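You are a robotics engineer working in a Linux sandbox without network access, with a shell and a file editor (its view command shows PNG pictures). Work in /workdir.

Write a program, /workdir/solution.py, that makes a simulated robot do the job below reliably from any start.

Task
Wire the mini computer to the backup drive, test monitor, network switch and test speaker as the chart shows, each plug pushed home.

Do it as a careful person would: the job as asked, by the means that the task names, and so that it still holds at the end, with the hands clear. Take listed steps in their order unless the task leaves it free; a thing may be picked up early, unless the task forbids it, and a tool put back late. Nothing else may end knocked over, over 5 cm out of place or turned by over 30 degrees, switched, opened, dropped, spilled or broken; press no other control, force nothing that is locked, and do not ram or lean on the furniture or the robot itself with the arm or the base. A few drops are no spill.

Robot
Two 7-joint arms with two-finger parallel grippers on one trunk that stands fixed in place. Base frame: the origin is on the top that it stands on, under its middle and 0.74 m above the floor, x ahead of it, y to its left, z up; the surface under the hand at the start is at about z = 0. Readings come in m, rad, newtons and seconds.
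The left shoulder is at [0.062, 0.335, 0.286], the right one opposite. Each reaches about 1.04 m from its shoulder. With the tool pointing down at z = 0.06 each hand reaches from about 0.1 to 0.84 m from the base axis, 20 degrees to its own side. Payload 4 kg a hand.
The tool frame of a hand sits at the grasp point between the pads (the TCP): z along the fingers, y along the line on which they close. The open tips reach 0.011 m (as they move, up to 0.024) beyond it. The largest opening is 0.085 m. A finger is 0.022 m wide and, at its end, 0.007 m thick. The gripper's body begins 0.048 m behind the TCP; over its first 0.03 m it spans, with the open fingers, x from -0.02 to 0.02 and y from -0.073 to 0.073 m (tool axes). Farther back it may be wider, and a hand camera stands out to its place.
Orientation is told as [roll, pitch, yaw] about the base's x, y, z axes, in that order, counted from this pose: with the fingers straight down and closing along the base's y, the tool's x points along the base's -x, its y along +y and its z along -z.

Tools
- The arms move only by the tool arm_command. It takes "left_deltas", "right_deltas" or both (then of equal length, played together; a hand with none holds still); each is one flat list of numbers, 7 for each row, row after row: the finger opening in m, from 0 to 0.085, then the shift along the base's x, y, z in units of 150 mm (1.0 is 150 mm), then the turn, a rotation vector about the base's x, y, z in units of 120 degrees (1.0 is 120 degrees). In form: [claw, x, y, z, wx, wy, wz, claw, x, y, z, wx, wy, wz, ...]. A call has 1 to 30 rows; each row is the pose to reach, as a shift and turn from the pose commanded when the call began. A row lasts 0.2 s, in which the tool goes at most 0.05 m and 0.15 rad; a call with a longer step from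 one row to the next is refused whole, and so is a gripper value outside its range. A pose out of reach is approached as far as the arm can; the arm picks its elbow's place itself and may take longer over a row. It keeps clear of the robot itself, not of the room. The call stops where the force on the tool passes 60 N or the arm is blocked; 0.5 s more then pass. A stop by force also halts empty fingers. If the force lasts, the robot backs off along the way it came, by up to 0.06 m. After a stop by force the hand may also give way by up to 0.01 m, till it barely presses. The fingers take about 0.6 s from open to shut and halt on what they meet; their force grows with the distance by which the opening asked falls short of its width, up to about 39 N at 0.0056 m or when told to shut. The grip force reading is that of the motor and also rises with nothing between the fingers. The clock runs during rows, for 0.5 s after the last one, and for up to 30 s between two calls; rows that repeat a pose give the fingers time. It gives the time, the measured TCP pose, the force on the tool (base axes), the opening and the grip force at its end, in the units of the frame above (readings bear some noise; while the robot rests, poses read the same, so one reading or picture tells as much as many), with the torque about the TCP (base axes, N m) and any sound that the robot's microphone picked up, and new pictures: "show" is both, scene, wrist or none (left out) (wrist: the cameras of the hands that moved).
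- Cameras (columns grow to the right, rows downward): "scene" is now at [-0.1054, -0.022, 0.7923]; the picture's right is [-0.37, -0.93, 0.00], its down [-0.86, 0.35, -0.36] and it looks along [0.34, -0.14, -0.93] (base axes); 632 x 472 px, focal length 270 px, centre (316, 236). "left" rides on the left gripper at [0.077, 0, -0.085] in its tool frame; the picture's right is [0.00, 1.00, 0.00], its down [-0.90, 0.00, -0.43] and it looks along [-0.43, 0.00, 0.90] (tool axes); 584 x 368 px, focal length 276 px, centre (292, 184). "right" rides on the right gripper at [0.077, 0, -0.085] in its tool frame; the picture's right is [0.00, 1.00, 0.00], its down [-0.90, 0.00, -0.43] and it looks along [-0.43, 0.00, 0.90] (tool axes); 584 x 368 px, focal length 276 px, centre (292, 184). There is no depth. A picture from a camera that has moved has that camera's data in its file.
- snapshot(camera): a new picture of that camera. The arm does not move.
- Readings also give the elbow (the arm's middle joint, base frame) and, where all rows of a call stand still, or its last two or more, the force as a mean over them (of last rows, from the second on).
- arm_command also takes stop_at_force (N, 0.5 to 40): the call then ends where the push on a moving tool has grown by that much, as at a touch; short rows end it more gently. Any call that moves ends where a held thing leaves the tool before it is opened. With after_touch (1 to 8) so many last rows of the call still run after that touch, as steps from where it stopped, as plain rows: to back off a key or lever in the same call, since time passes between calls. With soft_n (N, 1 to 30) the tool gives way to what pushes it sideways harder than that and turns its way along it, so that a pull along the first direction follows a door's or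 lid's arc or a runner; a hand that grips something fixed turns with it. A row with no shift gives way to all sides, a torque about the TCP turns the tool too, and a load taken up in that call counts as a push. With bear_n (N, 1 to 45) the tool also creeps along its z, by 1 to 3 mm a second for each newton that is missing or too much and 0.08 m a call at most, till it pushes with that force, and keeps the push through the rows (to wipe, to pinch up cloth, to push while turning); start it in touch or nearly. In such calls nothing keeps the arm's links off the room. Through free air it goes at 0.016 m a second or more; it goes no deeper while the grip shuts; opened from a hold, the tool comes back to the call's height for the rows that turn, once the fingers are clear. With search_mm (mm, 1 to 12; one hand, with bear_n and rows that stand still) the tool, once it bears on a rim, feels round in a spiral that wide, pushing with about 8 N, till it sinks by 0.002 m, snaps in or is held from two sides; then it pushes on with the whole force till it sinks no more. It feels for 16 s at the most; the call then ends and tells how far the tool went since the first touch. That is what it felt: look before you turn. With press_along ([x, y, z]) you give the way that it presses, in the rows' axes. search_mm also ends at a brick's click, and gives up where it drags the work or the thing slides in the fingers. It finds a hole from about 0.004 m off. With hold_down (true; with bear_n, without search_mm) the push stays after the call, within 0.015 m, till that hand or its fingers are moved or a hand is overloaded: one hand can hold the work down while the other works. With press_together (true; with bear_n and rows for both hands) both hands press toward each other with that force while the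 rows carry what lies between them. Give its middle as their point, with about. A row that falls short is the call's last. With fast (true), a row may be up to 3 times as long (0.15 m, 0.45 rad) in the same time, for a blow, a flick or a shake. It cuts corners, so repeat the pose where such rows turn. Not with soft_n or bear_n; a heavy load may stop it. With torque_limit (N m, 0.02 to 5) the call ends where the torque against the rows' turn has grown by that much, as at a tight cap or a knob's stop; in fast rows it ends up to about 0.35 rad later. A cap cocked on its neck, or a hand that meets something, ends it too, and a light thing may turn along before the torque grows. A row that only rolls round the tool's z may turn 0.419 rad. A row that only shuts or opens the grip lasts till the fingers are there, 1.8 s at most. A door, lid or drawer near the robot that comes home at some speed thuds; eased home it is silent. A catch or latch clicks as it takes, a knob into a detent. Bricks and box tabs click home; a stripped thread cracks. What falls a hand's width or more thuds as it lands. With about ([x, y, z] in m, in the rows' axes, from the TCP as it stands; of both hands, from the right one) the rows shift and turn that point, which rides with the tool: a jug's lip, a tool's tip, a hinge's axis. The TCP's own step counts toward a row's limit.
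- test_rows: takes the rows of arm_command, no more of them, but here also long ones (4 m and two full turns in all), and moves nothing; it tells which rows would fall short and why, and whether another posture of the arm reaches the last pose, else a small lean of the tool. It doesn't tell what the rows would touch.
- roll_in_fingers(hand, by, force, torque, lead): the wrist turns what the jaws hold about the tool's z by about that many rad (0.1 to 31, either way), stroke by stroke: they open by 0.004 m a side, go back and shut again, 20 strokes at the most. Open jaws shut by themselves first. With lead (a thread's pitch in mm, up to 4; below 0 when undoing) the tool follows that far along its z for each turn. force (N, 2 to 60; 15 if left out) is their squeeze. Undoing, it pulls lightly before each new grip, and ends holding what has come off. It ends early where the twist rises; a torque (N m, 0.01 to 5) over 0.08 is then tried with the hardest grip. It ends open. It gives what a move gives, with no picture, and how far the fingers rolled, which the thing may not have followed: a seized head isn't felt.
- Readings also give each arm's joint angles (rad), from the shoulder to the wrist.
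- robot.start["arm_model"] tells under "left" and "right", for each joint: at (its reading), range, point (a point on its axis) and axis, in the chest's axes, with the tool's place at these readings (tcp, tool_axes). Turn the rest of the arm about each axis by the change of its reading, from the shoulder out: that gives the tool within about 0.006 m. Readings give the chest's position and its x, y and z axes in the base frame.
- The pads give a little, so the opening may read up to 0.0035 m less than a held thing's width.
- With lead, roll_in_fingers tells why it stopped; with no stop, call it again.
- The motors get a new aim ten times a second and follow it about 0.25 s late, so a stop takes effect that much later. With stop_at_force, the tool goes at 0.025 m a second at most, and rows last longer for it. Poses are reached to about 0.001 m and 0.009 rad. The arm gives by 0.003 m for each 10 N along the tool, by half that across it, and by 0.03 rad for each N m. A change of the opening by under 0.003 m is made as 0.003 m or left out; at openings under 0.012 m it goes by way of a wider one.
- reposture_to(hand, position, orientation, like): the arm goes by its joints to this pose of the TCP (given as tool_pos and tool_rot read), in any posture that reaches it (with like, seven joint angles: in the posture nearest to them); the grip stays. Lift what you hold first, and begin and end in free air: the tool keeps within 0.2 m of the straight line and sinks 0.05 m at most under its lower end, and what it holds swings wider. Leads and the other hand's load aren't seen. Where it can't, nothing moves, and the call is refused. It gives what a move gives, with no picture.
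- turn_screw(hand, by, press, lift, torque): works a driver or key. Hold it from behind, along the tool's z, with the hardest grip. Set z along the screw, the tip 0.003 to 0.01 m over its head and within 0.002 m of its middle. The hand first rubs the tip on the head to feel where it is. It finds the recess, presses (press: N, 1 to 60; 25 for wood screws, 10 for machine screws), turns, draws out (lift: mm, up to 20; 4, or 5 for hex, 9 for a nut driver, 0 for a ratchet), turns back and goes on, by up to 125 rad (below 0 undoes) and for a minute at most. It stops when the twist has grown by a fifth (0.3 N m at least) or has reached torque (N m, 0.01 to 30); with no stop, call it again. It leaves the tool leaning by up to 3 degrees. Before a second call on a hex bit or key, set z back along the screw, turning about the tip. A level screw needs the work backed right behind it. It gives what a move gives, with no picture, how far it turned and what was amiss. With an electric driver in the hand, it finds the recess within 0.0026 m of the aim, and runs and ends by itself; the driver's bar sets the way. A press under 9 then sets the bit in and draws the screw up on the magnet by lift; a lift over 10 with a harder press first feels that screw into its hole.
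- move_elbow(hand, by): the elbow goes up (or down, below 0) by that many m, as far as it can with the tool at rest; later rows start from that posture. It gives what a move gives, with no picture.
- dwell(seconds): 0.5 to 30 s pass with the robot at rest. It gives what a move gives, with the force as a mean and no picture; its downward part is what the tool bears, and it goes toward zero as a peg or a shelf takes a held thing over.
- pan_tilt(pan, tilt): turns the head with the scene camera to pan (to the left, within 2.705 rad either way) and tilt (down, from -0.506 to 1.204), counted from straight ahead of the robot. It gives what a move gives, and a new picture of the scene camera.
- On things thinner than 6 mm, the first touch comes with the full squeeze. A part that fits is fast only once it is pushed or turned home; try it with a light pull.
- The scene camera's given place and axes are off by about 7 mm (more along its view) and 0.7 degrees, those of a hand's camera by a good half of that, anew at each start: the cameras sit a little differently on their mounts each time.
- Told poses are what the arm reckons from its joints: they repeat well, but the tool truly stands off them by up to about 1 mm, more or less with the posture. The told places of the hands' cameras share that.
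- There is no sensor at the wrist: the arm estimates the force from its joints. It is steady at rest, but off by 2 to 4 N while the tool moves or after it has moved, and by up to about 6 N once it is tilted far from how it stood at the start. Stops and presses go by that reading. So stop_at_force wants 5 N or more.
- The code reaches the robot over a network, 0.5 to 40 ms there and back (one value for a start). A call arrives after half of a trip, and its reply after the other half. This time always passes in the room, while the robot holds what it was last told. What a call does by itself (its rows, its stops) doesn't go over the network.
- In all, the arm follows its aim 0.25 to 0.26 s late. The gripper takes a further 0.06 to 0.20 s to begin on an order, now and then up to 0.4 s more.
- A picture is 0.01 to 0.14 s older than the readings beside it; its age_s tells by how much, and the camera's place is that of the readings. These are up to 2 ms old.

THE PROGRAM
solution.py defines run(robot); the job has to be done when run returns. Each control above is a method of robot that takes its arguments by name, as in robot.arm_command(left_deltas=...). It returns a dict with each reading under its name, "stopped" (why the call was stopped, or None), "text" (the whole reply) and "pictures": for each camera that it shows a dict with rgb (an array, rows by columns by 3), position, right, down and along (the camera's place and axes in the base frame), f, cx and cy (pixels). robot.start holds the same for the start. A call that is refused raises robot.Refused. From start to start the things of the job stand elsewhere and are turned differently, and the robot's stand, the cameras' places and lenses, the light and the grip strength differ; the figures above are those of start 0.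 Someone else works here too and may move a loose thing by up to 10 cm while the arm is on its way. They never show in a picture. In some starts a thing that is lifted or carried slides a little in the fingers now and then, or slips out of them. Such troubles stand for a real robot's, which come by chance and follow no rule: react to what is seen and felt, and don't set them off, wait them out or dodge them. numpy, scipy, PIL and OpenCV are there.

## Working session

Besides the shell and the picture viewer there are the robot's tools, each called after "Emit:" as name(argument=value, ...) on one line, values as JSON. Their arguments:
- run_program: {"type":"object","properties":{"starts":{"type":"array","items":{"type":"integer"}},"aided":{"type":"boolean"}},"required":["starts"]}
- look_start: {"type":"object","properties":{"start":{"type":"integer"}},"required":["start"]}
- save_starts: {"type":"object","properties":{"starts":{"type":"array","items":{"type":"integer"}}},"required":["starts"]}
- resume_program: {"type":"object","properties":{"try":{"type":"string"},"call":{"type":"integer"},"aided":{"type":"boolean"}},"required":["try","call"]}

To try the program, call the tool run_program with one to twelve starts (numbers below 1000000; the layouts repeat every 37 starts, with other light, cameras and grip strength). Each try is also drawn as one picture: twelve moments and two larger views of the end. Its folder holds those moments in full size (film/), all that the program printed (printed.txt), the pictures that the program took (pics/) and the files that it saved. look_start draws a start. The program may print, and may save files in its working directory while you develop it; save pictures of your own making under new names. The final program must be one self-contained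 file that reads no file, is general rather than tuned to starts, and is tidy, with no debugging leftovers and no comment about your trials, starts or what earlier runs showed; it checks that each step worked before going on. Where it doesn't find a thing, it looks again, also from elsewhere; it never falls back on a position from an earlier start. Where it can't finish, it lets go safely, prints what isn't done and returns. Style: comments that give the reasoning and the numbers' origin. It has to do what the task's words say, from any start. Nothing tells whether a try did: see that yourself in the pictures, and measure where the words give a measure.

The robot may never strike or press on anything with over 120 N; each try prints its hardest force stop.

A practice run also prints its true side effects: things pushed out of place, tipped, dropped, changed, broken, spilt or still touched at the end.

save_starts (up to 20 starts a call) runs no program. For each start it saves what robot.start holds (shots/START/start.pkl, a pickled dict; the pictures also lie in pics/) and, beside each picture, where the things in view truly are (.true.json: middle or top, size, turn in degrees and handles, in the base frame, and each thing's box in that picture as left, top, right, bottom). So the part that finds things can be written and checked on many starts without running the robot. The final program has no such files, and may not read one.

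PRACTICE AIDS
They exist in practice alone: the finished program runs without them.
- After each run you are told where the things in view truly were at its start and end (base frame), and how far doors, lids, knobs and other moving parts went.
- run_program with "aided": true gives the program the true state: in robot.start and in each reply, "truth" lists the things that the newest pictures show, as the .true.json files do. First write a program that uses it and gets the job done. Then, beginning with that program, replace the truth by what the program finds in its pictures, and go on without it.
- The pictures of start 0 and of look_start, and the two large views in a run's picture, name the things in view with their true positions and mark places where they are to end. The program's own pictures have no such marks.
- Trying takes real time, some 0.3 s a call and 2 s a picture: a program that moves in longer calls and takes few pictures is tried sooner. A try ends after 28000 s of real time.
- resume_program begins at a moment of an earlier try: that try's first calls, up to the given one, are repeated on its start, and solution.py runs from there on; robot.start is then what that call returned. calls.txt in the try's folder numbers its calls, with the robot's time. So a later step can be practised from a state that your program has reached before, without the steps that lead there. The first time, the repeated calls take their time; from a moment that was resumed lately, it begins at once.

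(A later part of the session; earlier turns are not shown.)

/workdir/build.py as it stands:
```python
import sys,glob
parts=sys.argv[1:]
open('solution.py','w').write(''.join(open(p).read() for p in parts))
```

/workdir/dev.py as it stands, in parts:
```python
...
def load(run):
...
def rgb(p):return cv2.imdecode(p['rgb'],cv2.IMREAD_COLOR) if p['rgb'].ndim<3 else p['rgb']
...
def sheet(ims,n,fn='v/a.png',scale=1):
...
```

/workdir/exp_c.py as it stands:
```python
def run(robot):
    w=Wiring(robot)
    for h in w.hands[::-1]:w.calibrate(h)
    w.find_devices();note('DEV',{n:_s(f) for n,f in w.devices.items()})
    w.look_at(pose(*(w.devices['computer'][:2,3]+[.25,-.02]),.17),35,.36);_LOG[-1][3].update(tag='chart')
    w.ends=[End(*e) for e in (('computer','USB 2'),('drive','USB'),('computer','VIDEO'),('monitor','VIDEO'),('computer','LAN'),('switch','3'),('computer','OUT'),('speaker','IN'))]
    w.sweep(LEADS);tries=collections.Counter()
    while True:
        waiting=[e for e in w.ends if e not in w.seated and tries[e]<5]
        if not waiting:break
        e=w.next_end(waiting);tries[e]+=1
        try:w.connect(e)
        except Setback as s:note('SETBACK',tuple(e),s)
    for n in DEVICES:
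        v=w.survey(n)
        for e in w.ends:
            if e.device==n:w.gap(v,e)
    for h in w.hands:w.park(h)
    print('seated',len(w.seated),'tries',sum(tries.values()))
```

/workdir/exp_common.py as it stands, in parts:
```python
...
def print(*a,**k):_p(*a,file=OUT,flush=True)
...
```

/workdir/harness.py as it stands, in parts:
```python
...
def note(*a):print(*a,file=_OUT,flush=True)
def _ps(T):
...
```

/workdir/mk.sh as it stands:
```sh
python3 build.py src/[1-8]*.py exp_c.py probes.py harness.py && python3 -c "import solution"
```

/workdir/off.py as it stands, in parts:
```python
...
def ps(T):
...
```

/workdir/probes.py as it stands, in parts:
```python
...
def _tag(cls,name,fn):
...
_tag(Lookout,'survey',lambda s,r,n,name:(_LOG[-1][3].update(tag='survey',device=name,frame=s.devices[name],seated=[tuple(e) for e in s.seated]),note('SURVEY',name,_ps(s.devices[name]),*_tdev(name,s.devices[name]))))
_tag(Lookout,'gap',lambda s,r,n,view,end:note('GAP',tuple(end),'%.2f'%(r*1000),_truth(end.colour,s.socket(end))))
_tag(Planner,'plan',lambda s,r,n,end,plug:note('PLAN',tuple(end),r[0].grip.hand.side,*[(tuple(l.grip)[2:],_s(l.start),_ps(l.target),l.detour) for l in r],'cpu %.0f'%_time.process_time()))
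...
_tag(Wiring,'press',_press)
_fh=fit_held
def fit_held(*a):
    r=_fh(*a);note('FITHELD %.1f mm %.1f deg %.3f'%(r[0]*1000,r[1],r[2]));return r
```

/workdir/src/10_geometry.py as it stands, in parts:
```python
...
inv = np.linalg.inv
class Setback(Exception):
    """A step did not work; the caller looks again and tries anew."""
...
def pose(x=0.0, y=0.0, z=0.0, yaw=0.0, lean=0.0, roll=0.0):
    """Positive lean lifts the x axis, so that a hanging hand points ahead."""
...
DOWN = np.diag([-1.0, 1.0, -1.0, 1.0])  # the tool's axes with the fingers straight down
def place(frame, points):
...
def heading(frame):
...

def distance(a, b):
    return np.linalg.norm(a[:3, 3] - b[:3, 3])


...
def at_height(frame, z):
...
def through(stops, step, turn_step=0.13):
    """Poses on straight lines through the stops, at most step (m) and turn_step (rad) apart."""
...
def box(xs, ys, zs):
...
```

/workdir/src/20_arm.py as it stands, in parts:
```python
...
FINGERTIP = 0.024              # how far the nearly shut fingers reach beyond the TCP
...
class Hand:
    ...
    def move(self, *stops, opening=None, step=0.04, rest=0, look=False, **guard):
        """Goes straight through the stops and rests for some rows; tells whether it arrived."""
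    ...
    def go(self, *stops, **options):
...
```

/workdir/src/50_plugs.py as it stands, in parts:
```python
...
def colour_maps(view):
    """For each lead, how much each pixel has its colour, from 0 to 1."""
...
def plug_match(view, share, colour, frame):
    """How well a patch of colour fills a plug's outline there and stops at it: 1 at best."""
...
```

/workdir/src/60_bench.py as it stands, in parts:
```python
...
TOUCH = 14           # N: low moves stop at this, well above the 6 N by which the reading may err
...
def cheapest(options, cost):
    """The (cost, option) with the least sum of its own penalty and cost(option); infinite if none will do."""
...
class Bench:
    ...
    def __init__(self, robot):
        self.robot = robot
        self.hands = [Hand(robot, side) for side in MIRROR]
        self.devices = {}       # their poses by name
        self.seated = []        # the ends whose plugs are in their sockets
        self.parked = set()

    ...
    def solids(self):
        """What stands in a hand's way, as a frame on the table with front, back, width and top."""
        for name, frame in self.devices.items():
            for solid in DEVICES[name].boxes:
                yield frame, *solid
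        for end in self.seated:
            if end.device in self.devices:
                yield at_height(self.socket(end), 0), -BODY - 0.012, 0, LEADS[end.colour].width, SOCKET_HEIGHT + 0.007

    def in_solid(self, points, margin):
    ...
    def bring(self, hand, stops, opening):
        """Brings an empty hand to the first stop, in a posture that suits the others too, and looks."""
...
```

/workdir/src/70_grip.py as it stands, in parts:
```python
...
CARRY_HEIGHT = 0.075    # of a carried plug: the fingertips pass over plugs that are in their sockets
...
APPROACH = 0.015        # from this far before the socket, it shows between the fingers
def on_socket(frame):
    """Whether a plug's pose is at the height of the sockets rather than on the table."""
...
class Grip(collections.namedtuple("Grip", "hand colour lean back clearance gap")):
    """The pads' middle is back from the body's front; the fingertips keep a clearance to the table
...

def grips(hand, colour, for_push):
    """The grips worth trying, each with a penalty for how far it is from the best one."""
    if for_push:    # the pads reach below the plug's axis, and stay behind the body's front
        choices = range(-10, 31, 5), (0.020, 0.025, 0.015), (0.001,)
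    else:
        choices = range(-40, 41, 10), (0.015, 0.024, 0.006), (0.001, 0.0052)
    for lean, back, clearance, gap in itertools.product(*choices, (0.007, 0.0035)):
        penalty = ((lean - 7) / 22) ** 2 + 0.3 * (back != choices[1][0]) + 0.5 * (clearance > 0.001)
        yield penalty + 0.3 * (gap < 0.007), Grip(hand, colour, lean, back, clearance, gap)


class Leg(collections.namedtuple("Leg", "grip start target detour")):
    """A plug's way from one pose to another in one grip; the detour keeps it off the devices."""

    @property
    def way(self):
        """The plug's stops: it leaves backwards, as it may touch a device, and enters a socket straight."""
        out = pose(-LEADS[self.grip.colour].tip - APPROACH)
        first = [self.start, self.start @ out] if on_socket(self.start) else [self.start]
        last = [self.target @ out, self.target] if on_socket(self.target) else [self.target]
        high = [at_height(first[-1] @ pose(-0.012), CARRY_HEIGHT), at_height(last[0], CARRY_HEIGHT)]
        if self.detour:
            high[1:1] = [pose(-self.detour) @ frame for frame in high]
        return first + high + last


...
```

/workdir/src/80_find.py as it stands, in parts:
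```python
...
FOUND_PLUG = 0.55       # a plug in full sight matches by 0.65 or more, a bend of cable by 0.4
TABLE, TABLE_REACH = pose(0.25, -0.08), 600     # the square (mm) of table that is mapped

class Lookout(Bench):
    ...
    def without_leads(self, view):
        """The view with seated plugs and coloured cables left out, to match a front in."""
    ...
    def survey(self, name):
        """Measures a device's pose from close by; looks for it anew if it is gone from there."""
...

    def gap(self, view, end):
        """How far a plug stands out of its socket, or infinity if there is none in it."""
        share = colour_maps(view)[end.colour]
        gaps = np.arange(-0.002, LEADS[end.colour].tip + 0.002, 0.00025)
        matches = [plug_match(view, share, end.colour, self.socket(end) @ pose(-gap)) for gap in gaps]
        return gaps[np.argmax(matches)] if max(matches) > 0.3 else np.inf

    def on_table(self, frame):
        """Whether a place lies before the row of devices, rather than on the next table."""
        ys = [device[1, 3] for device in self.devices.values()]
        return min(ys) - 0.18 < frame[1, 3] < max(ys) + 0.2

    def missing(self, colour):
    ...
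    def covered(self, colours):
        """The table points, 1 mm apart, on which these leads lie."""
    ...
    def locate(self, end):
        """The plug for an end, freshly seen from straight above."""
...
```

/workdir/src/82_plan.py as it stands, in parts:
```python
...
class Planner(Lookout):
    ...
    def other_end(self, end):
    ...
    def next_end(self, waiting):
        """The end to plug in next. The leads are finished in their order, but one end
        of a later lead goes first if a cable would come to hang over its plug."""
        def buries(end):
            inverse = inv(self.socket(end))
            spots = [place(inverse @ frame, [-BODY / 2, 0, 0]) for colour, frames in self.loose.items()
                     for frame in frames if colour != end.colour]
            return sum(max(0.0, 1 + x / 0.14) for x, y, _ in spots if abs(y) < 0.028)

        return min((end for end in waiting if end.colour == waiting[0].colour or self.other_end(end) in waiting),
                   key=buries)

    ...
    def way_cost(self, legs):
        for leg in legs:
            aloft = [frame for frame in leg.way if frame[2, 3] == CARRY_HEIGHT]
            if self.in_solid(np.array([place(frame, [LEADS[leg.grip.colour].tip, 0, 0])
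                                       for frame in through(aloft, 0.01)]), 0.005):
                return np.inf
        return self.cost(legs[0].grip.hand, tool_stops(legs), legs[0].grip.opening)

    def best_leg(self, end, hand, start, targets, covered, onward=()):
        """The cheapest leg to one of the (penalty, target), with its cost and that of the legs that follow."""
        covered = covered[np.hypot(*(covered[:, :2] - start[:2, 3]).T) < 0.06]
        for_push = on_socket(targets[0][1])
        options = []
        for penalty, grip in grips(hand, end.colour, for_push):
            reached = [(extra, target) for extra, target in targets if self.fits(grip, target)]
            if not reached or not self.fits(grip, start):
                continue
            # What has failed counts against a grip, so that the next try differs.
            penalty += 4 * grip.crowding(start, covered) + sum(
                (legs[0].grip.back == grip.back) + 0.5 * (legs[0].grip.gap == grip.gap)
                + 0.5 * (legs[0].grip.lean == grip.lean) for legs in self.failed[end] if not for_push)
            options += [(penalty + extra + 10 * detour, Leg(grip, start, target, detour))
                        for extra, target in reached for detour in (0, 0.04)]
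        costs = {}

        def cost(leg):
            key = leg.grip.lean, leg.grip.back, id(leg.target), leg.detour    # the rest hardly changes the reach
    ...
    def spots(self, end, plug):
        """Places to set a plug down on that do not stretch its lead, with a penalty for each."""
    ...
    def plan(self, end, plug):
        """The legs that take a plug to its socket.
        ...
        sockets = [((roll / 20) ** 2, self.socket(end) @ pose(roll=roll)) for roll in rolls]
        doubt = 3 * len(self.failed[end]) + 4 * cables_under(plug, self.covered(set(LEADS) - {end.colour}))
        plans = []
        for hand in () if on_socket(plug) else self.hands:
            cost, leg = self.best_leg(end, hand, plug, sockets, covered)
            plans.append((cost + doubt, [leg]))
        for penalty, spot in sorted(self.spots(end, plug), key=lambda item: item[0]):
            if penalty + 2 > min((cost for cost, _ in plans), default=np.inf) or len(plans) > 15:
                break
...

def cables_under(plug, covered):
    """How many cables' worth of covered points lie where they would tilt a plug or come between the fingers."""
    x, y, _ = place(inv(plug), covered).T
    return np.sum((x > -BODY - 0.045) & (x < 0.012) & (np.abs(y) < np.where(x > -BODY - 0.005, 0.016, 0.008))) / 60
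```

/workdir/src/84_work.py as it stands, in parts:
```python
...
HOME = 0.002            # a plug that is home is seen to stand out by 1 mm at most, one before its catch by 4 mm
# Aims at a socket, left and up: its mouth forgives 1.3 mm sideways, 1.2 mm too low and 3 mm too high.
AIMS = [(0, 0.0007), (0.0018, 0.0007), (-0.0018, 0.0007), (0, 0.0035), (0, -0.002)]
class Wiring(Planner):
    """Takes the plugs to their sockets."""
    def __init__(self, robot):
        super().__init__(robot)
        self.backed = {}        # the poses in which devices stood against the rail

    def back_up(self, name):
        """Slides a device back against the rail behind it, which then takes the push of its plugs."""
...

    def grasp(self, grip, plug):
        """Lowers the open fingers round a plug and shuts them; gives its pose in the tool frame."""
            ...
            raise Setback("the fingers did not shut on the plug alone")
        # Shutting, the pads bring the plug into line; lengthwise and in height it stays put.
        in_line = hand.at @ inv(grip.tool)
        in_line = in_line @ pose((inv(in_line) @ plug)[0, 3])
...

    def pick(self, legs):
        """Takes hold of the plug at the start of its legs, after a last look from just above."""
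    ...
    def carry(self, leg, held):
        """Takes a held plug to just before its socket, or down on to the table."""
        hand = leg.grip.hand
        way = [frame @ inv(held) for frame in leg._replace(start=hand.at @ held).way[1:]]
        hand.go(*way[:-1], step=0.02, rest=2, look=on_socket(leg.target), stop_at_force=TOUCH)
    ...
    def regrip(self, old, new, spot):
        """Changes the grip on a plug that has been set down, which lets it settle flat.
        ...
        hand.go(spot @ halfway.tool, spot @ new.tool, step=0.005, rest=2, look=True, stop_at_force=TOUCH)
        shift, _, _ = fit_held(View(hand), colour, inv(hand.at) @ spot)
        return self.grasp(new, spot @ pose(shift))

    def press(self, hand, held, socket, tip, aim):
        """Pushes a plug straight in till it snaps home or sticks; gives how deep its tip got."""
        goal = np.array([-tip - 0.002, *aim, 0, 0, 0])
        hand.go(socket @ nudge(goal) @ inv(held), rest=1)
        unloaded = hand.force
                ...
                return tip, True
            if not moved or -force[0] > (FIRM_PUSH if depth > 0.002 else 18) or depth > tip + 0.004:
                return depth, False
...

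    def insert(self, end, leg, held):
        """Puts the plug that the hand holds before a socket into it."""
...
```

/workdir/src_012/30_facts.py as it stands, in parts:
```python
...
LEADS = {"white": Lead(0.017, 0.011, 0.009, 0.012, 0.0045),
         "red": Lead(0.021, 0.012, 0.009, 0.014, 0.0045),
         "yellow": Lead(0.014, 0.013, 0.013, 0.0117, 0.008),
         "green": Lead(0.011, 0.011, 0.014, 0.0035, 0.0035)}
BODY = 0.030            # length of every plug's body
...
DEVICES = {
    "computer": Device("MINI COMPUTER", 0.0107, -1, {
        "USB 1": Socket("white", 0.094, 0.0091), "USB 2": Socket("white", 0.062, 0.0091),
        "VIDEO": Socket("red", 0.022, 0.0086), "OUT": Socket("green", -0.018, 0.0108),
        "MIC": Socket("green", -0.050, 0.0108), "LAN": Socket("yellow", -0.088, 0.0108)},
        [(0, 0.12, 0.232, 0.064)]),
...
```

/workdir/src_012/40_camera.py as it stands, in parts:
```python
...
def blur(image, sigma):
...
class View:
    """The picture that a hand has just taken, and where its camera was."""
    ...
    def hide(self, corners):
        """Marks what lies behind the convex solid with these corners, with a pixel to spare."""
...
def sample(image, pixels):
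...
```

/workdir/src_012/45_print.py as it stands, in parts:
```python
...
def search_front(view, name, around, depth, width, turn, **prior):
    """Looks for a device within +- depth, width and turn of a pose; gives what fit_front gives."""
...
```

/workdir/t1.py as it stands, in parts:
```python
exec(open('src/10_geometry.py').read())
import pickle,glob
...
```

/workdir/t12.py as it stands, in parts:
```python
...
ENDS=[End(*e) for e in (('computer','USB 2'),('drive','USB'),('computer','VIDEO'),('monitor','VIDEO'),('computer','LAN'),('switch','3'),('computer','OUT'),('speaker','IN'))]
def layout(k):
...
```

```bash
cd /workdir && python3 - <<'E'
s=open('src/50_plugs.py').read()
s=s[:s.index("def fit_held(")]+'''def held_shift(view, colour, held):
    """How far a plug between the fingers lies ahead of its supposed pose in the tool frame.

    Three edges show: the body's upper front and lower rear edges as changes of
    colour, the latter only beside the cable, and the upper rear edge as a glint.
    """
    lead = LEADS[colour]
    slope = np.gradient(np.log(blur(view.rgb, 0.7) + 10), axis=0)
    change, glint = np.linalg.norm(slope, axis=2), -np.gradient(slope.mean(2), axis=0)
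    shifts = np.arange(-0.02, 0.014, 0.00025)

    def along_edge(image, x, side, across):
        points = box(shifts + x, np.multiply(across, lead.width), [side * lead.height / 2])
        pixels = view.pixels(place(view.tool @ held, points)).reshape(len(shifts), -1, 2)
        return blur(np.clip(sample(image, pixels).mean(1), 0, None), 4).ravel()

    middle = np.linspace(-0.3, 0.3, 7)
    match = np.cbrt(along_edge(change, -0.0007, 1, middle) * along_edge(glint, -BODY, 1, middle)
                    * along_edge(change, -BODY, -1, [-0.42, -0.38, -0.34, 0.34, 0.38, 0.42]))
    if match.max() < 0.03:      # a plug gives 0.045 or more
        raise Setback("the plug does not show between the fingers")
    return shifts[match.argmax()]
'''
open('src/50_plugs.py','w').write(s)

s=open('src/10_geometry.py').read()
s=s.replace('''def distance(a, b):''','''def pitch(frame):
    return np.degrees(np.arcsin(frame[2, 0]))


def distance(a, b):''')
open('src/10_geometry.py','w').write(s)

s=open('src/70_grip.py').read()
a=s.index("def grips(");b=s.index("class Leg(")
s=s[:a]+'''def grips(hand, colour, start, target):
    """The grips worth trying on a way, each with a penalty for how far it is from the best one."""
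    if on_socket(target):    # the pads stay behind the body's front, and reach as far below its axis as they can
        choices = range(-10, 31, 5), (0.020, 0.025, 0.015), (-0.003 if on_socket(start) else 0.001,)
    else:
        choices = range(-40, 41, 10), (0.015, 0.024, 0.006), (0.001, 0.0052)
    for lean, back, clearance, gap in itertools.product(*choices, (0.007, 0.0035)):
        penalty = ((lean - 7) / 22) ** 2 + 0.3 * (back != choices[1][0]) + 0.5 * (clearance > 0.001)
        yield penalty + 0.3 * (gap < 0.007), Grip(hand, colour, lean, back, clearance, gap)


'''+s[b:]
s=s.replace('''        out = pose(-LEADS[self.grip.colour].tip - APPROACH)
        first = [self.start, self.start @ out] if on_socket(self.start) else [self.start]
        last = [self.target @ out, self.target] if on_socket(self.target) else [self.target]
        high = [at_height(first[-1] @ pose(-0.012), CARRY_HEIGHT), at_height(last[0], CARRY_HEIGHT)]
        if self.detour:
            high[1:1] = [pose(-self.detour) @ frame for frame in high]
        return first + high + last
''','''        last = [self.target]
        if on_socket(self.target):
            if on_socket(self.start):
                return [self.start, self.target]
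            last.insert(0, self.target @ pose(-LEADS[self.grip.colour].tip - APPROACH))
        high = [at_height(self.start @ pose(-0.012), CARRY_HEIGHT), at_height(last[0], CARRY_HEIGHT)]
        if self.detour:
            high[1:1] = [pose(-self.detour) @ frame for frame in high]
        return [self.start, *high, *last]
''')
open('src/70_grip.py','w').write(s)

s=open('src/82_plan.py').read()
s=s.replace('''        for_push = on_socket(targets[0][1])
        options = []
        for penalty, grip in grips(hand, end.colour, for_push):''','''        options = []
        for penalty, grip in grips(hand, end.colour, start, targets[0][1]):''')
s=s.replace('''for legs in self.failed[end] if not for_push)''','''for legs in self.failed[end] if not on_socket(targets[0][1]))''')
s=s.replace('''        doubt = 3 * len(self.failed[end]) + 4 * cables_under(plug, self.covered(set(LEADS) - {end.colour}))
        plans = []
        for hand in () if on_socket(plug) else self.hands:
            cost, leg = self.best_leg(end, hand, plug, sockets, covered)
            plans.append((cost + doubt, [leg]))
        for penalty, spot in sorted(self.spots(end, plug), key=lambda item: item[0]):
''','''        doubt = 2 * len(self.failed[end]) + 3 * cables_under(plug, self.covered(set(LEADS) - {end.colour}))
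        plans = []
        for hand, (penalty, socket) in itertools.product(self.hands, sockets):
            start = socket @ inv(self.socket(end)) @ plug if on_socket(plug) else plug
            cost, leg = self.best_leg(end, hand, start, [(penalty, socket)], covered[:0] if on_socket(plug) else covered)
            plans.append((cost + doubt, [leg]))
        for penalty, spot in () if on_socket(plug) else sorted(self.spots(end, plug), key=lambda item: item[0]):
''')
s=s.replace("or len(plans) > 15:","or len(plans) > 25:")
a=s.index("def cables_under(")
s=s[:a]+'''def cables_under(plug, covered):
    """How many cables' worth of covered points lie so close by a plug that they may pass under it and tilt it."""
    x, y, _ = place(inv(plug), covered).T
    return np.sum((x > -BODY - 0.006) & (x < 0.01) & (np.abs(y) < 0.016)) / 60


'''
open('src/82_plan.py','w').write(s)

s=open('src/80_find.py').read()
a=s.index("    def gap(");b=s.index("    def on_table(")
s=s[:a]+'''    def plug_in(self, view, end):
        """The pose of the plug that is in a socket, or None. Until it is home it droops, by its 0.6 mm of play."""
        share, tip = colour_maps(view)[end.colour], LEADS[end.colour].tip
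        frames = [self.socket(end) @ pose(lean=np.degrees(0.0006 / max(tip - gap, 0.004)) * (gap > HOME)) @ pose(-gap)
                  for gap in np.arange(-0.002, tip, 0.00025)]
        matches = [plug_match(view, share, end.colour, frame) for frame in frames]
        return frames[np.argmax(matches)] if max(matches) > 0.3 else None

    def looks_home(self, end, plug):
        return plug is not None and (inv(self.socket(end)) @ plug)[0, 3] > -HOME

'''+s[b:]
s=s.replace('''TABLE, TABLE_REACH =''','''HOME = 0.0016           # a plug that is home seems to stand out by 1 mm at most, one before its catch by 2 or more
TABLE, TABLE_REACH =''')
open('src/80_find.py','w').write(s)

s=open('src/84_work.py').read()
s=s[:s.index("HOME = ")]+s[s.index("# Aims at a socket"):]
a=s.index("    def back_up(");b=s.index("    def grasp(")
s=s[:a]+'''    def shove(self, name, sideways):
        """Pushes a device's front with shut fingers, going that far to the left for each step ahead.

        Tells whether it met the rail. Does nothing where no hand has room.
        """
        middle = pose(*self.devices[name][:2, 3], 0.02)     # below the sockets, above the loose leads
        options = []
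        for hand, lean, roll in itertools.product(self.hands, (15, 22, 29), (0, -15, 15, -30, 30)):
            tool = pose(lean=lean, roll=roll) @ DOWN @ pose(0.011, 0, -FINGERTIP)
            stops = [middle @ pose(x, x * sideways, z) @ tool for x, z in ((-0.02, 0.08), (-0.02, 0), (-0.007, 0), (0.06, 0))]
            options.append((((lean - 15) / 30) ** 2 + (roll / 20) ** 2, (hand, stops[:3], 0, stops[3:])))
        _, best = cheapest(options, lambda option: self.cost(*option))
        if best is None:
            return True
        hand, stops, _, far = best
        self.bring(hand, stops + far, 0)
        hand.go(*stops[1:], stop_at_force=TOUCH)
        at_rail = not hand.move(*far, step=0.004, stop_at_force=40)    # the computer slides at about 30 N
        self.devices[name] = pose(*place(hand.at, [-0.011, 0, FINGERTIP])[:2])
        hand.move(pose(-0.02) @ hand.at)
        self.survey(name)
        return at_rail

    def back_up(self, name):
        """Sets a device flat against the rail behind it, which then takes the push of its plugs.

        One that touches with a corner would swing round under a plug and jam it. Its front
        has to go sideways by its depth times the skew, in the 24 mm that build up the push.
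        """
        at_rail = False
        for _ in range(4):
            skew = np.radians(heading(self.devices[name]))
            if at_rail and abs(skew) < 0.025:
                break
            at_rail = self.shove(name, at_rail * 0.12 * skew / 0.024)
        self.backed[name] = self.devices[name]

'''+s[b:]
a=s.index("        in_line = hand.at @ inv(grip.tool)");b=s.index("    def pick(")
s=s[:a]+'''        offset = grip.tool @ inv(hand.at) @ plug
        return inv(grip.tool) @ pose(offset[0, 3], 0, offset[2, 3], lean=pitch(offset))

'''+s[b:]
s=s.replace("lengthwise and in height it stays put.","lengthwise, in height and in pitch it stays put.")
s=s.replace('''        shift, _, _ = fit_held(View(hand), colour, inv(hand.at) @ spot)
        return self.grasp(new, spot @ pose(shift))
''','''        return self.grasp(new, spot @ pose(held_shift(View(hand), colour, inv(hand.at) @ spot)))
''')
s=s.replace('''        goal = np.array([-tip - 0.002, *aim, 0, 0, 0])
''','''        goal = np.array([max(-tip - 0.002, (inv(socket) @ hand.at @ held)[0, 3]), *aim, 0, 0, 0])
''')
s=s.replace("or depth > tip + 0.004:","or depth > tip + 0.04:")
a=s.index("    def insert(")
s=s[:a]+'''    def aim(self, end, leg, held):
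        """From just before a socket, measures it and the held plug afresh; gives both poses."""
        hand, lead, name = leg.grip.hand, LEADS[end.colour], end.device
        view = View(hand)
        held = held @ pose(held_shift(view, end.colour, held))
        if not 0.013 < -(inv(held) @ inv(leg.grip.tool))[0, 3] + leg.grip.back < 0.029:
            raise Setback("the plug has slid in the fingers")     # they would meet the device, or barely hold
        view = self.without_leads(view)
        view.hide(place(hand.at @ held, box((-BODY - 0.06, lead.tip), (-lead.width / 2, lead.width / 2),
                                            (-lead.height / 2, lead.height / 2))))
        frame, match, _ = search_front(view, name, self.devices[name], 0.004, 0.004, 0,
                                       left=DEVICES[name].sockets[end.label].left, trust=0.03)
        if match < 0.4:
            raise Setback("the socket is no longer where it was")
        return frame @ inv(self.devices[name]) @ leg.target, held

    def insert(self, end, leg, held):
        """Feels for the socket's mouth and pushes the plug in; tells whether it snapped home."""
        hand, tip = leg.grip.hand, LEADS[end.colour].tip
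        socket, held = self.aim(end, leg, held)
        for aim in AIMS:
            depth, snapped = self.press(hand, held, socket, tip, aim)
            if depth > 0.0035:      # pulling at it now would drag a light device along
                return snapped
            hand.move(hand.at)
            hand.move(socket @ pose(-tip - APPROACH) @ held_inverse(held), step=0.004, rest=1)
        raise Setback("the plug did not find its way in")

    def follow(self, end, legs):
        """Takes a plug along its legs; tells whether it snapped home.

        After a setback it is laid back on the table rather than dropped.
        """
        hand, held = legs[0].grip.hand, self.pick(legs)
        if on_socket(legs[0].start):
            return self.press(hand, held, legs[0].target, LEADS[end.colour].tip, (0, 0))[1]
        for before, leg in zip([None, *legs], legs):
            if before:
                held = self.regrip(before.grip, leg.grip, leg.start)
            try:
                self.carry(leg, held)
                if on_socket(leg.target):
                    return self.insert(end, leg, held)
            except Setback:
                if hand.opening > 0.005:
                    self.carry(leg._replace(target=leg.start), held)
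                raise
        return False

    def connect(self, end):
        """One try at an end. A plug that stuck half way is gripped anew, in line with its socket, and pushed on."""
        name, colour = end.device, end.colour
        plug = self.plug_in(self.survey(name), end)
        if plug is None:
            if name not in self.backed or distance(self.backed[name], self.devices[name]) > 0.002:
                self.back_up(name)
            plug = self.locate(end)
        legs = self.plan(end, plug)
        hand = legs[0].grip.hand
        try:
            snapped = self.follow(end, legs)
        except Setback:
            self.failed[end].append(legs)
            raise
        finally:
            if hand.told_opening == 0:
                hand.move(hand.at, opening=max(LEADS[colour].width, hand.opening) + 0.008, rest=3)
        self.loose[colour] = [frame for frame in self.loose[colour] if frame is not plug]
        if not on_socket(legs[-1].target):
            self.loose[colour].append(legs[-1].target)
        elif snapped or on_socket(plug) and self.looks_home(end, plug):     # it had been home, and did not give
            self.seated.append(end)
            # If both of the lead's plugs are noted as loose, the nearer one is that which went in.
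            self.loose[colour].sort(key=lambda frame: -distance(frame, self.socket(end)))
            del self.loose[colour][self.missing(colour):]
'''
s=s.replace("held_inverse(held)","inv(held)")
s=s.replace('''        if not 0.013 < -(inv(held) @ inv(leg.grip.tool))[0, 3] + leg.grip.back < 0.029:
''','''        if not 0.013 < leg.grip.back + (leg.grip.tool @ held)[0, 3] < 0.029:
''')
open('src/84_work.py','w').write(s)

s=open('probes.py').read()
s=s[:s.index("_fh=fit_held")]+'''_fh=held_shift
def held_shift(*a):
    r=_fh(*a);note('SHIFT %.1f'%(r*1000));return r
'''
s=s.replace('''_tag(Lookout,'gap',lambda s,r,n,view,end:note('GAP',tuple(end),'%.2f'%(r*1000),''','''_tag(Lookout,'plug_in',lambda s,r,n,view,end:note('GAP',tuple(end),'inf' if r is None else _ps(inv(s.socket(end))@r),''')
open('probes.py','w').write(s)
s=open('exp_c.py').read().replace('w.gap(','w.plug_in(')
open('exp_c.py','w').write(s)
E
sed -n '/def grasp/,/def pick/p;/def press/,/def aim/p' src/84_work.py
```

```text
    def grasp(self, grip, plug):
        """Lowers the open fingers round a plug and shuts them; gives its pose in the tool frame."""
        hand = grip.hand
        hand.go(plug @ grip.tool, step=0.01, rest=1, stop_at_force=TOUCH)
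        hand.move(opening=0, rest=4)
        if abs(hand.opening - LEADS[grip.colour].width) > 0.0015:
            raise Setback("the fingers did not shut on the plug alone")
        # Shutting, the pads bring the plug into line; lengthwise, in height and in pitch it stays put.
        offset = grip.tool @ inv(hand.at) @ plug
        return inv(grip.tool) @ pose(offset[0, 3], 0, offset[2, 3], lean=pitch(offset))

    def pick(self, legs):
    def press(self, hand, held, socket, tip, aim):
        """Pushes a plug straight in till it snaps home or sticks; gives how deep its tip got."""
        goal = np.array([max(-tip - 0.002, (inv(socket) @ hand.at @ held)[0, 3]), *aim, 0, 0, 0])
        hand.go(socket @ nudge(goal) @ inv(held), rest=1)
        unloaded = hand.force
        while True:
            # The arm gives by 0.6 mm a newton, so each step adds little more than 3 N.
            goal[0] += 0.002
            moved = hand.move(socket @ nudge(goal) @ inv(held))
            plug = inv(socket) @ hand.at @ held
            depth, force = tip + plug[0, 3], (hand.force - unloaded) @ socket[:3, :3]
            if "snap" in hand.reply["text"]:    # the catch takes up to 4 mm before the plug bottoms
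                hand.move(socket @ pose(0.003) @ nudge(goal) @ inv(held))
                return tip, True
            if not moved or -force[0] > (FIRM_PUSH if depth > 0.002 else 18) or depth > tip + 0.04:
                return depth, False
            # Under load the hand sinks, drifts and tilts, which would jam the plug. So half of the
            # side force is given way to, at 2.3 N a millimetre, and most of the tilt is taken back.
            goal[1:3] += 0.5 * force[1:] / 2300
            goal[3:] -= 0.7 * turn_between(np.eye(4), plug)

    def aim(self, end, leg, held):
```

```bash
cd /workdir && cat > exp_stop.py <<'E'
# dev: the first press at each end is cut short at the catch, to try the regrip in the socket
_press0=Wiring.press;_cut=set()
def _short(self,hand,held,socket,tip,aim):
    key=round(socket[1,3],2)
    if any(abs(key-k)<.015 for k in _cut):return _press0(self,hand,held,socket,tip,aim)
    mv=hand.move
    def m(*a,**k):
        r=mv(*a,**k)
        if (inv(socket)@hand.at@held)[0,3]>-.0052:_cut.add(key);return False
        return r
    hand.move=m
    try:return _press0(self,hand,held,socket,tip,aim)
    finally:del hand.move
Wiring.press=_short
E
python3 build.py src/[1-8]*.py exp_c.py exp_stop.py probes.py harness.py && python3 -c "import solution" && timeout 200 python3 t12.py 0 6 10
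```

```text
 0 | l5/20 | r5/20 | l5/20 | l-10/20 | l5/20 | l5/20 | l5/20 | r0/15>20/20R30@(-14.9 54.5 -0.5 | y60)  11s
 6 | l5/20 | r15/20 | l5/20 | r0/6>15/15@(45.7 9.8 0 | y-0) | l5/20 | l5/20 | l5/20 | r0/15@(12.1 48.6 -0.5 | y-0)  11s
10 | l5/20 | r10/20 | l5/20 | r20/20 | l5/20 | l5/20 | l5/20 | r-10/15@(29 64.3 -0.5 | y-0)  17s
```

Emit:
run_program(starts=[17,14], aided=true)

```text
start 17: the program ran to its end; ended at 215 s after 87 calls; force stops 0; side effects: none; picture: runs/014_start17/film.png
truly, at the start (base frame, m): white usb lead middle [0.208, 0.041, 0.003]; white plug middle [0.267, -0.031, 0.006], turned -101.0 degrees; white plug middle [0.289, 0.086, 0.006], turned -101.0 degrees; red video lead middle [0.134, 0.003, 0.003]; red plug middle [0.236, -0.158, 0.006], turned -92.0 degrees; red plug middle [0.249, 0.155, 0.006], turned -92.0 degrees; yellow network lead middle [0.257, -0.268, 0.003]; yellow plug middle [0.338, -0.206, 0.007], turned -96.0 degrees; yellow plug middle [0.324, -0.345, 0.007], turned -96.0 degrees; green audio lead middle [0.232, -0.296, 0.003]; green plug middle [0.326, -0.159, 0.006], turned -88.0 degrees; green plug middle [0.34, -0.494, 0.006], turned -88.0 degrees; backup drive middle [0.441, 0.074, 0.055], turned -93.0 degrees; test speaker middle [0.447, -0.457, 0.075], turned -96.0 degrees; network switch middle [0.447, -0.308, 0.031], turned -82.0 degrees; mini computer middle [0.458, -0.101, 0.032], turned -90.0 degrees
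truly, at the end (base frame, m): white usb lead middle [0.284, 0.005, 0.017]; white plug middle [0.385, -0.039, 0.036], turned -90.0 degrees; white plug middle [0.308, 0.096, 0.006], turned -58.0 degrees; red video lead middle [0.134, 0.003, 0.003]; red plug middle [0.236, -0.158, 0.006], turned -92.0 degrees; red plug middle [0.249, 0.155, 0.006], turned -92.0 degrees; yellow network lead middle [0.257, -0.268, 0.003]; yellow plug middle [0.338, -0.206, 0.007], turned -96.0 degrees; yellow plug middle [0.324, -0.345, 0.007], turned -96.0 degrees; green audio lead middle [0.232, -0.296, 0.003]; green plug middle [0.326, -0.159, 0.006], turned -88.0 degrees; green plug middle [0.34, -0.494, 0.006], turned -88.0 degrees; mini computer middle [0.459, -0.101, 0.032], turned -90.0 degrees; backup drive middle [0.441, 0.074, 0.055], turned -93.0 degrees; network switch middle [0.447, -0.308, 0.031], turned -82.0 degrees; wiring chart middle [0.654, -0.167, 0.133], turned -90.0 degrees
715, in in_solid
    x, y, z = place(inv(frame), points).T
              ~~~~~^^^^^^^^^^^^^^^^^^^^
  File "solution.py", line 36, in place
    return np.asarray(points) @ frame[:3, :3].T + frame[:3, 3]
           ~~~~~~~~~~~~~~~~~~~^~~~~~~~~~~~~~~~~
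ValueError: matmul: Input operand 1 has a mismatch in its core dimension 0, with gufunc signature (n?,k),(k,m?)->(n?,m?) (size 3 is different from 0)

start 14: the program ran to its end; ended at 1276 s after 535 calls; force stops 0; side effects: none; picture: runs/014_start14/film.png
truly, at the start (base frame, m): white usb lead middle [0.255, -0.016, 0.003]; white plug middle [0.347, -0.03, 0.006], turned -59.0 degrees; white plug middle [0.284, 0.073, 0.006], turned -58.0 degrees; red video lead middle [0.209, 0.186, 0.004]; red plug middle [0.314, 0.03, 0.006], turned -89.0 degrees; red plug middle [0.321, 0.342, 0.006], turned -90.0 degrees; yellow network lead middle [0.205, -0.129, 0.003]; yellow plug middle [0.295, -0.079, 0.007], turned -103.0 degrees; yellow plug middle [0.262, -0.215, 0.007], turned -103.0 degrees; green audio lead middle [0.176, -0.188, 0.003]; green plug middle [0.267, -0.007, 0.006], turned -82.0 degrees; green plug middle [0.308, -0.34, 0.006], turned -82.0 degrees; backup drive middle [0.458, 0.181, 0.055], turned -90.0 degrees; test monitor middle [0.458, 0.334, 0.101], turned -90.0 degrees; network switch middle [0.436, -0.222, 0.031], turned -92.0 degrees; test speaker middle [0.456, -0.356, 0.075], turned -89.0 degrees
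truly, at the end (base frame, m): white usb lead middle [0.273, 0.029, 0.014]; white plug middle [0.245, 0.1, 0.006], turned -27.0 degrees; red video lead middle [0.24, 0.186, 0.01]; red plug middle [0.315, 0.036, 0.006], turned -86.0 degrees; red plug middle [0.383, 0.335, 0.036], turned -90.0 degrees; yellow network lead middle [0.205, -0.129, 0.003]; yellow plug middle [0.295, -0.079, 0.007], turned -103.0 degrees; green audio lead middle [0.188, -0.18, 0.003]; green plug middle [0.284, 0.018, 0.006], turned -75.0 degrees; test monitor middle [0.459, 0.335, 0.101], turned -90.0 degrees; backup drive middle [0.459, 0.181, 0.055], turned -90.0 degrees; mini computer middle [0.459, -0.007, 0.032], turned -90.0 degrees
715, in in_solid
    x, y, z = place(inv(frame), points).T
              ~~~~~^^^^^^^^^^^^^^^^^^^^
  File "solution.py", line 36, in place
    return np.asarray(points) @ frame[:3, :3].T + frame[:3, 3]
           ~~~~~~~~~~~~~~~~~~~^~~~~~~~~~~~~~~~~
ValueError: matmul: Input operand 1 has a mismatch in its core dimension 0, with gufunc signature (n?,k),(k,m?)->(n?,m?) (size 3 is different from 0)
```

```bash
cd /workdir && cat > lg.sh <<'E'
grep -v "^#" runs/$1/out.txt | grep -v "^SCAN\|^SURVEY\|^GAP.*inf" | sed 's/ l-0.0 r0.0//g; s/ l0.0 r0.0//g' | cut -c1-${2:-200}
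E
sh lg.sh 014_start14 | head -70; grep "stopped\|REFUSED\|out of reach" runs/014_start14/out.txt | sed 's/q \[.*ey[-0-9.]*//' | cut -c1-170
```

```text
DEV {'drive': '(398 181 y0)', 'monitor': '(398 334 y1)', 'computer': '(395 -4 y-2)', 'switch': '(376 -219 y-2)', 'speaker': '(397 -356 y2)'}
PLAN ('computer', 'USB 2') left ((5, 0.02, 0.001, 0.007), '(355 -24 y32)', '(398.4 56.2 36.0 | y0.1)', 0) cpu 22
HELD (-0.4 0.0 0.1 | y-0.0 l-0.2 r0.0) true (0.6 -0.6 0.5 | y-0.3 l0.0 r-0.1)
CARRIED true (0.2 -0.3 -0.3 | y-0.1 l-0.2 r-0.0)
SHIFT 0.0
PRESS [0.  0.7] NO peak 12 [-5.  -0.2  0.1] [-12.  -1.   3.] -9.2:-0 -8.3:2 -7.8:4 -7.5:6 -7.0:9 -5.8:10 -5.0:12
SETBACK ('drive', 'USB') a plug is nowhere to be seen
SETBACK ('drive', 'USB') a plug is nowhere to be seen
SETBACK ('drive', 'USB') a plug is nowhere to be seen
SETBACK ('drive', 'USB') a plug is nowhere to be seen
SETBACK ('drive', 'USB') a plug is nowhere to be seen
PLAN ('monitor', 'VIDEO') right ((15, 0.02, 0.001, 0.007), '(332 343 y0)', '(399.4 334.6 36.0 | y0.2)', 0) cpu 99
HELD (0.6 0.0 -0.3 | y-0.0 l0.1 r0.0) true (-2.1 0.6 0.0 | y0.2 l0.0 r0.1)
CARRIED true (-2.3 0.0 -0.1 | y-0.3 l-0.0 r0.1)
SHIFT -1.7
PRESS [0.  0.7] NO peak 14 [-3.9 -0.  -0.3] [-14.  -1.   1.] -8.4:-0 -7.9:0 -7.1:3 -6.6:5 -6.4:6 -5.8:8 -5.7:10 -5.5:12 -5.2:13 -3.9:14
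GAP ('monitor', 'VIDEO') (-2.2 0.0 -0.2 | y-0.0 l5.1 r0.0) true (-5.6 0.7 -0.0 | y-0.3)
Traceback (most recent call last):
  File "solution.py", line 1416, in run
    try:_run(REC)
        ~~~~^^^^^
  File "solution.py", line 1318, in run
    try:w.connect(e)
        ~~~~~~~~~^^^
  File "solution.py", line 1289, in connect
    legs = self.plan(end, plug)
  File "solution.py", line 1344, in g
    n=len(_LOG);r=f(self,*a,**k);fn(self,r,n,*a,**k);return r
                  ~^^^^^^^^^^^^^
  File "solution.py", line 1086, in plan
    cost, leg = self.best_leg(end, hand, start, [(penalty, socket)], covered[:0] if on_socket(plug) else covered)
                ~~~~~~~~~~~~~^^^^^^^^^^^^^^^^^^^^^^^^^^^^^^^^^^^^^^^^^^^^^^^^^^^^^^^^^^^^^^^^^^^^^^^^^^^^^^^^^^^^
  File "solution.py", line 1051, in best_leg
    return cheapest(options, cost)
  File "solution.py", line 685, in cheapest
    total = penalty + cost(option)
                      ~~~~^^^^^^^^
  File "solution.py", line 1048, in cost
    costs[key] = self.way_cost([leg, *onward])
                 ~~~~~~~~~~~~~^^^^^^^^^^^^^^^^
  File "solution.py", line 1024, in way_cost
    if self.in_solid(np.array([place(frame, [LEADS[leg.grip.colour].tip, 0, 0])
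       ~~~~~~~~~~~~~^^^^^^^^^^^^^^^^^^^^^^^^^^^^^^^^^^^^^^^^^^^^^^^^^^^^^^^^^^^
  File "solution.py", line 715, in in_solid
    x, y, z = place(inv(frame), points).T
              ~~~~~^^^^^^^^^^^^^^^^^^^^
  File "solution.py", line 36, in place
    return np.asarray(points) @ frame[:3, :3].T + frame[:3, 3]
           ~~~~~~~~~~~~~~~~~~~^~~~~~~~~~~~~~~~~
ValueError: matmul: Input operand 1 has a mismatch in its core dimension 0, with gufunc signature (n?,k),(k,m?)->(n?,m?) (size 3 is different from 0)

cpu 100
#54 arm l t151 (382.7 -6.5 38.9 | y-1.2 l12.5 r0.4) F [-1.3  1.3 -1. ] o0.0   stopped in row 11 (left hand): the force on the tool changed by as much as was asked; the co
#90 arm l t222 (382.6 182.4 40.1 | y-0.6 l12.5 r0.3) F [-0.8 -0.2 -1.8] o0.0   stopped in row 9 (left hand): the force on the tool changed by as much as was asked; the co
#500 arm r t1195 (378.9 336.2 36.1 | y-0.1 l25.7 r-0.4) F [ 1.  -0.9 -0.6] o0.0   stopped in row 13 (right hand): the force on the tool changed by as much as was asked; t
```

```bash
cd /workdir && python3 - <<'E'
from dev import *
for run,col in (('014_start14','white'),('014_start14','red'),('014_start17','white'),('013_start17','yellow'),('012_start19','green')):
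    seen=[]
    for n,name,kw,r in load(run):
        for t in r.get('truth',[]):
            if t['name']==col+' plug' and .02<t['centre'][2]<.04 and r.get('tag')=='survey':
                k=(tuple(t['centre']),t.get('tilt'),tuple(t['foot_top_z']))
                if k not in seen:seen.append(k);print(run,col,n,k)
E
```

```text
014_start14 white 84 ((0.384, 0.053, 0.036), 90, (0.03, 0.042))
014_start14 red 535 ((0.383, 0.335, 0.036), 90, (0.03, 0.042))
014_start17 white 87 ((0.385, -0.039, 0.036), 90, (0.031, 0.042))
013_start17 yellow 306 ((0.39, -0.19, 0.036), 88, (0.029, 0.044))
013_start17 yellow 393 ((0.39, -0.19, 0.036), 90, (0.03, 0.043))
013_start17 yellow 393 ((0.328, -0.312, 0.035), 92, (0.028, 0.043))
013_start17 yellow 434 ((0.39, -0.19, 0.036), 90, (0.029, 0.043))
013_start17 yellow 546 ((0.39, -0.189, 0.036), 90, (0.029, 0.043))
013_start17 yellow 693 ((0.39, -0.189, 0.036), 91, (0.029, 0.043))
012_start19 green 347 ((0.385, -0.019, 0.035), 92, (0.027, 0.044))
012_start19 green 686 ((0.389, -0.354, 0.036), 91, (0.03, 0.042))
```

```bash
cd /workdir && python3 - <<'E'
s=open('src/80_find.py').read()
a=s.index("    def plug_in(");b=s.index("    def on_table(")
s=s[:a]+'''    def gap(self, view, end):
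        """How far a plug stands out of its socket, or infinity if there is none in it."""
        share = colour_maps(view)[end.colour]
        gaps = np.arange(-0.002, LEADS[end.colour].tip, 0.00025)
        matches = [plug_match(view, share, end.colour, self.socket(end) @ pose(-gap)) for gap in gaps]
        return gaps[np.argmax(matches)] if max(matches) > 0.3 else np.inf

'''+s[b:]
s=s[:s.index("HOME = ")]+s[s.index("TABLE, TABLE_REACH ="):]
open('src/80_find.py','w').write(s)

s=open('src/60_bench.py').read()
s=s.replace("self.seated = []        # the ends whose plugs are in their sockets","self.seated = set()     # the ends whose plugs are in their sockets, home or not")
open('src/60_bench.py','w').write(s)

s=open('src/82_plan.py').read()
s=s.replace('''            aloft = [frame for frame in leg.way if frame[2, 3] == CARRY_HEIGHT]
            if self.in_solid(np.array([place(frame, [LEADS[leg.grip.colour].tip, 0, 0])
                                       for frame in through(aloft, 0.01)]), 0.005):
''','''            aloft = through([frame for frame in leg.way if frame[2, 3] == CARRY_HEIGHT], 0.01)
            if aloft and self.in_solid([place(frame, [LEADS[leg.grip.colour].tip, 0, 0]) for frame in aloft], 0.005):
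''')
s=s.replace('''        return min((end for end in waiting if end.colour == waiting[0].colour or self.other_end(end) in waiting),
                   key=buries)''','''        return min((end for end in waiting if end.colour == waiting[0].colour or self.other_end(end) in waiting),
                   key=lambda end: (end not in self.seated, buries(end)))''')
open('src/82_plan.py','w').write(s)

s=open('src/84_work.py').read()
s=s.replace('''# Aims at a socket,''','''HOME = 0.0016           # a plug that is home seems to stand out by 1 mm at most, one before its catch by 2 or more
# Aims at a socket,''')
s=s.replace('''        self.backed = {}        # the poses in which devices stood against the rail
''','''        self.backed = {}        # the poses in which devices stood against the rail
        self.home = set()       # the ends that are done
''')
a=s.index("    def connect(")
s=s[:a]+'''    def connect(self, end):
        """One try at an end. A plug that stuck half way is gripped anew, in line with its socket, and pushed on."""
        name, colour = end.device, end.colour
        gap = self.gap(self.survey(name), end)
        self.seated.discard(end)
        if gap < np.inf:
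            plug = self.socket(end) @ pose(-gap)
        else:
            if name not in self.backed or distance(self.backed[name], self.devices[name]) > 0.002:
                self.back_up(name)
            plug = self.locate(end)
        legs = self.plan(end, plug)
        hand = legs[0].grip.hand
        try:
            snapped = self.follow(end, legs)
        except Setback:
            self.failed[end].append(legs)
            raise
        finally:
            if hand.told_opening == 0:
                hand.move(hand.at, opening=max(LEADS[colour].width, hand.opening) + 0.008, rest=3)
        self.loose[colour] = [frame for frame in self.loose[colour] if frame is not plug]
        if not on_socket(legs[-1].target):
            self.loose[colour].append(legs[-1].target)
            return
        self.seated.add(end)
        if snapped or gap < HOME:   # without a snap, it looked home and has borne a firm push
            self.home.add(end)
'''
open('src/84_work.py','w').write(s)

s=open('probes.py').read()
s=s.replace('''_tag(Lookout,'plug_in',lambda s,r,n,view,end:note('GAP',tuple(end),'inf' if r is None else _ps(inv(s.socket(end))@r),''','''_tag(Lookout,'gap',lambda s,r,n,view,end:note('GAP',tuple(end),'%.2f'%(r*1000),''')
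open('probes.py','w').write(s)
s=open('exp_c.py').read().replace('w.plug_in(','w.gap(').replace('e not in w.seated','e not in w.home').replace('len(w.seated)','len(w.home)')
open('exp_c.py','w').write(s)
s=open('t12.py').read().replace('seated.append','seated.add');open('t12.py','w').write(s)
E
grep -n "missing" src/*.py
```

```text
src/80_find.py:80:    def missing(self, colour):
src/80_find.py:95:            self.loose[colour] = (found + unseen)[:self.missing(colour)]
src/80_find.py:108:                if all(len(self.loose[colour]) == self.missing(colour) for colour in colours):
src/80_find.py:111:        if any(len(self.loose[colour]) < self.missing(colour) for colour in colours):
```

```bash
cd /workdir && python3 - <<'E'
s=open('src/60_bench.py').read()
s=s.replace('''        self.seated = set()     # the ends whose plugs are in their sockets, home or not
''','''        self.seated = set()     # the ends whose plugs are in their sockets
        self.home = set()       # those of them that are pushed home
''')
s=s.replace("        for end in self.seated:\n            if end.device in self.devices:\n                yield","        for end in self.home:\n            if end.device in self.devices:\n                yield")
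open('src/60_bench.py','w').write(s)
s=open('src/84_work.py').read()
s=s.replace("        self.home = set()       # the ends that are done\n","")
s=s.replace('''        self.seated.discard(end)
        if gap < np.inf:
            plug = self.socket(end) @ pose(-gap)
        else:
''','''        if gap < np.inf:
            self.seated.add(end)
            plug = self.socket(end) @ pose(-gap)
        else:
            self.seated.discard(end)
''')
open('src/84_work.py','w').write(s)
s=open('t12.py').read().replace('b.seated.add(e)','b.seated.add(e);b.home.add(e)');open('t12.py','w').write(s)
E
python3 - <<'E'
import sys;sys.path.insert(0,'/workdir')
from dev import *
ims=[]
for k in (1,3,11,14,17,19):
    for n,name,kw,r in load('012_start%d'%k):
        if r.get('tag')=='chart':
            ims.append(rgb(list(r['pictures'].values())[0]));print(k,[t for t in r['truth'] if 'chart' in t['name']],[t['centre'] for t in r['truth'] if 'computer' in t['name']])
sheet(ims,3)
E
python3 build.py src/[1-8]*.py exp_c.py exp_stop.py probes.py harness.py && python3 -c "import solution" && cat > t13.py <<'E'
from t12 import *
b=layout(0);b.seated=set(ENDS);b.home=set(ENDS)
for e in ENDS:
    b.home.discard(e);l=b.plan(e,b.socket(e)@pose(-.004));print(e,l[0].grip.hand.side,l[0].grip[2:],ps(l[0].start));b.home.add(e)
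E
python3 t13.py
```

```text
1 [{'name': 'wiring chart', 'centre': [0.679, -0.082, 0.133], 'size': [0.42, 0.193, 0.265], 'yaw': -92.0, 'tilt': 0, 'foot_top_z': [0.0, 0.265]}] [[0.443, -0.003, 0.032]]
3 [{'name': 'wiring chart', 'centre': [0.661, -0.068, 0.133], 'size': [0.42, 0.193, 0.265], 'yaw': -88.0, 'tilt': 0, 'foot_top_z': [0.0, 0.265]}] [[0.445, -0.003, 0.032]]
11 [{'name': 'wiring chart', 'centre': [0.615, -0.179, 0.133], 'size': [0.42, 0.193, 0.265], 'yaw': -90.0, 'tilt': 0, 'foot_top_z': [0.0, 0.265]}] [[0.384, -0.156, 0.032]]
14 [{'name': 'wiring chart', 'centre': [0.664, -0.032, 0.133], 'size': [0.42, 0.193, 0.265], 'yaw': -91.0, 'tilt': 0, 'foot_top_z': [0.0, 0.265]}] [[0.454, -0.006, 0.032]]
17 [{'name': 'wiring chart', 'centre': [0.654, -0.167, 0.133], 'size': [0.42, 0.193, 0.265], 'yaw': -90.0, 'tilt': 0, 'foot_top_z': [0.0, 0.265]}] [[0.458, -0.101, 0.032]]
19 [{'name': 'wiring chart', 'centre': [0.653, -0.074, 0.133], 'size': [0.42, 0.193, 0.265], 'yaw': -89.0, 'tilt': 0, 'foot_top_z': [0.0, 0.265]}] [[0.458, -0.001, 0.032]]
End(device='computer', label='USB 2') left (5, 0.02, -0.003, 0.007) (391.1 13.2 36.0 | y-0.9 l-0.0 r0.0)
End(device='drive', label='USB') left (5, 0.02, -0.003, 0.007) (390.1 129.3 36.0 | y-1.2 l-0.0 r0.0)
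End(device='computer', label='VIDEO') left (5, 0.02, -0.003, 0.007) (390.5 -26.8 36.0 | y-0.9 l-0.0 r0.0)
End(device='monitor', label='VIDEO') left (10, 0.02, -0.003, 0.007) (390.1 290.1 36.0 | y-0.0 l-0.0 r0.0)
End(device='computer', label='LAN') left (5, 0.02, -0.003, 0.007) (388.8 -136.8 36.0 | y-0.9 l-0.0 r0.0)
End(device='switch', label='3') left (10, 0.02, -0.003, 0.007) (390.1 -268.9 36.0 | y-0.3 l-0.0 r0.0)
End(device='computer', label='OUT') left (5, 0.02, -0.003, 0.007) (389.9 -66.8 36.0 | y-0.9 l-0.0 r0.0)
End(device='speaker', label='IN') left (20, 0.02, -0.003, 0.007) (390.2 -390.3 36.0 | y-3.3 l-0.0 r-15.0)
```

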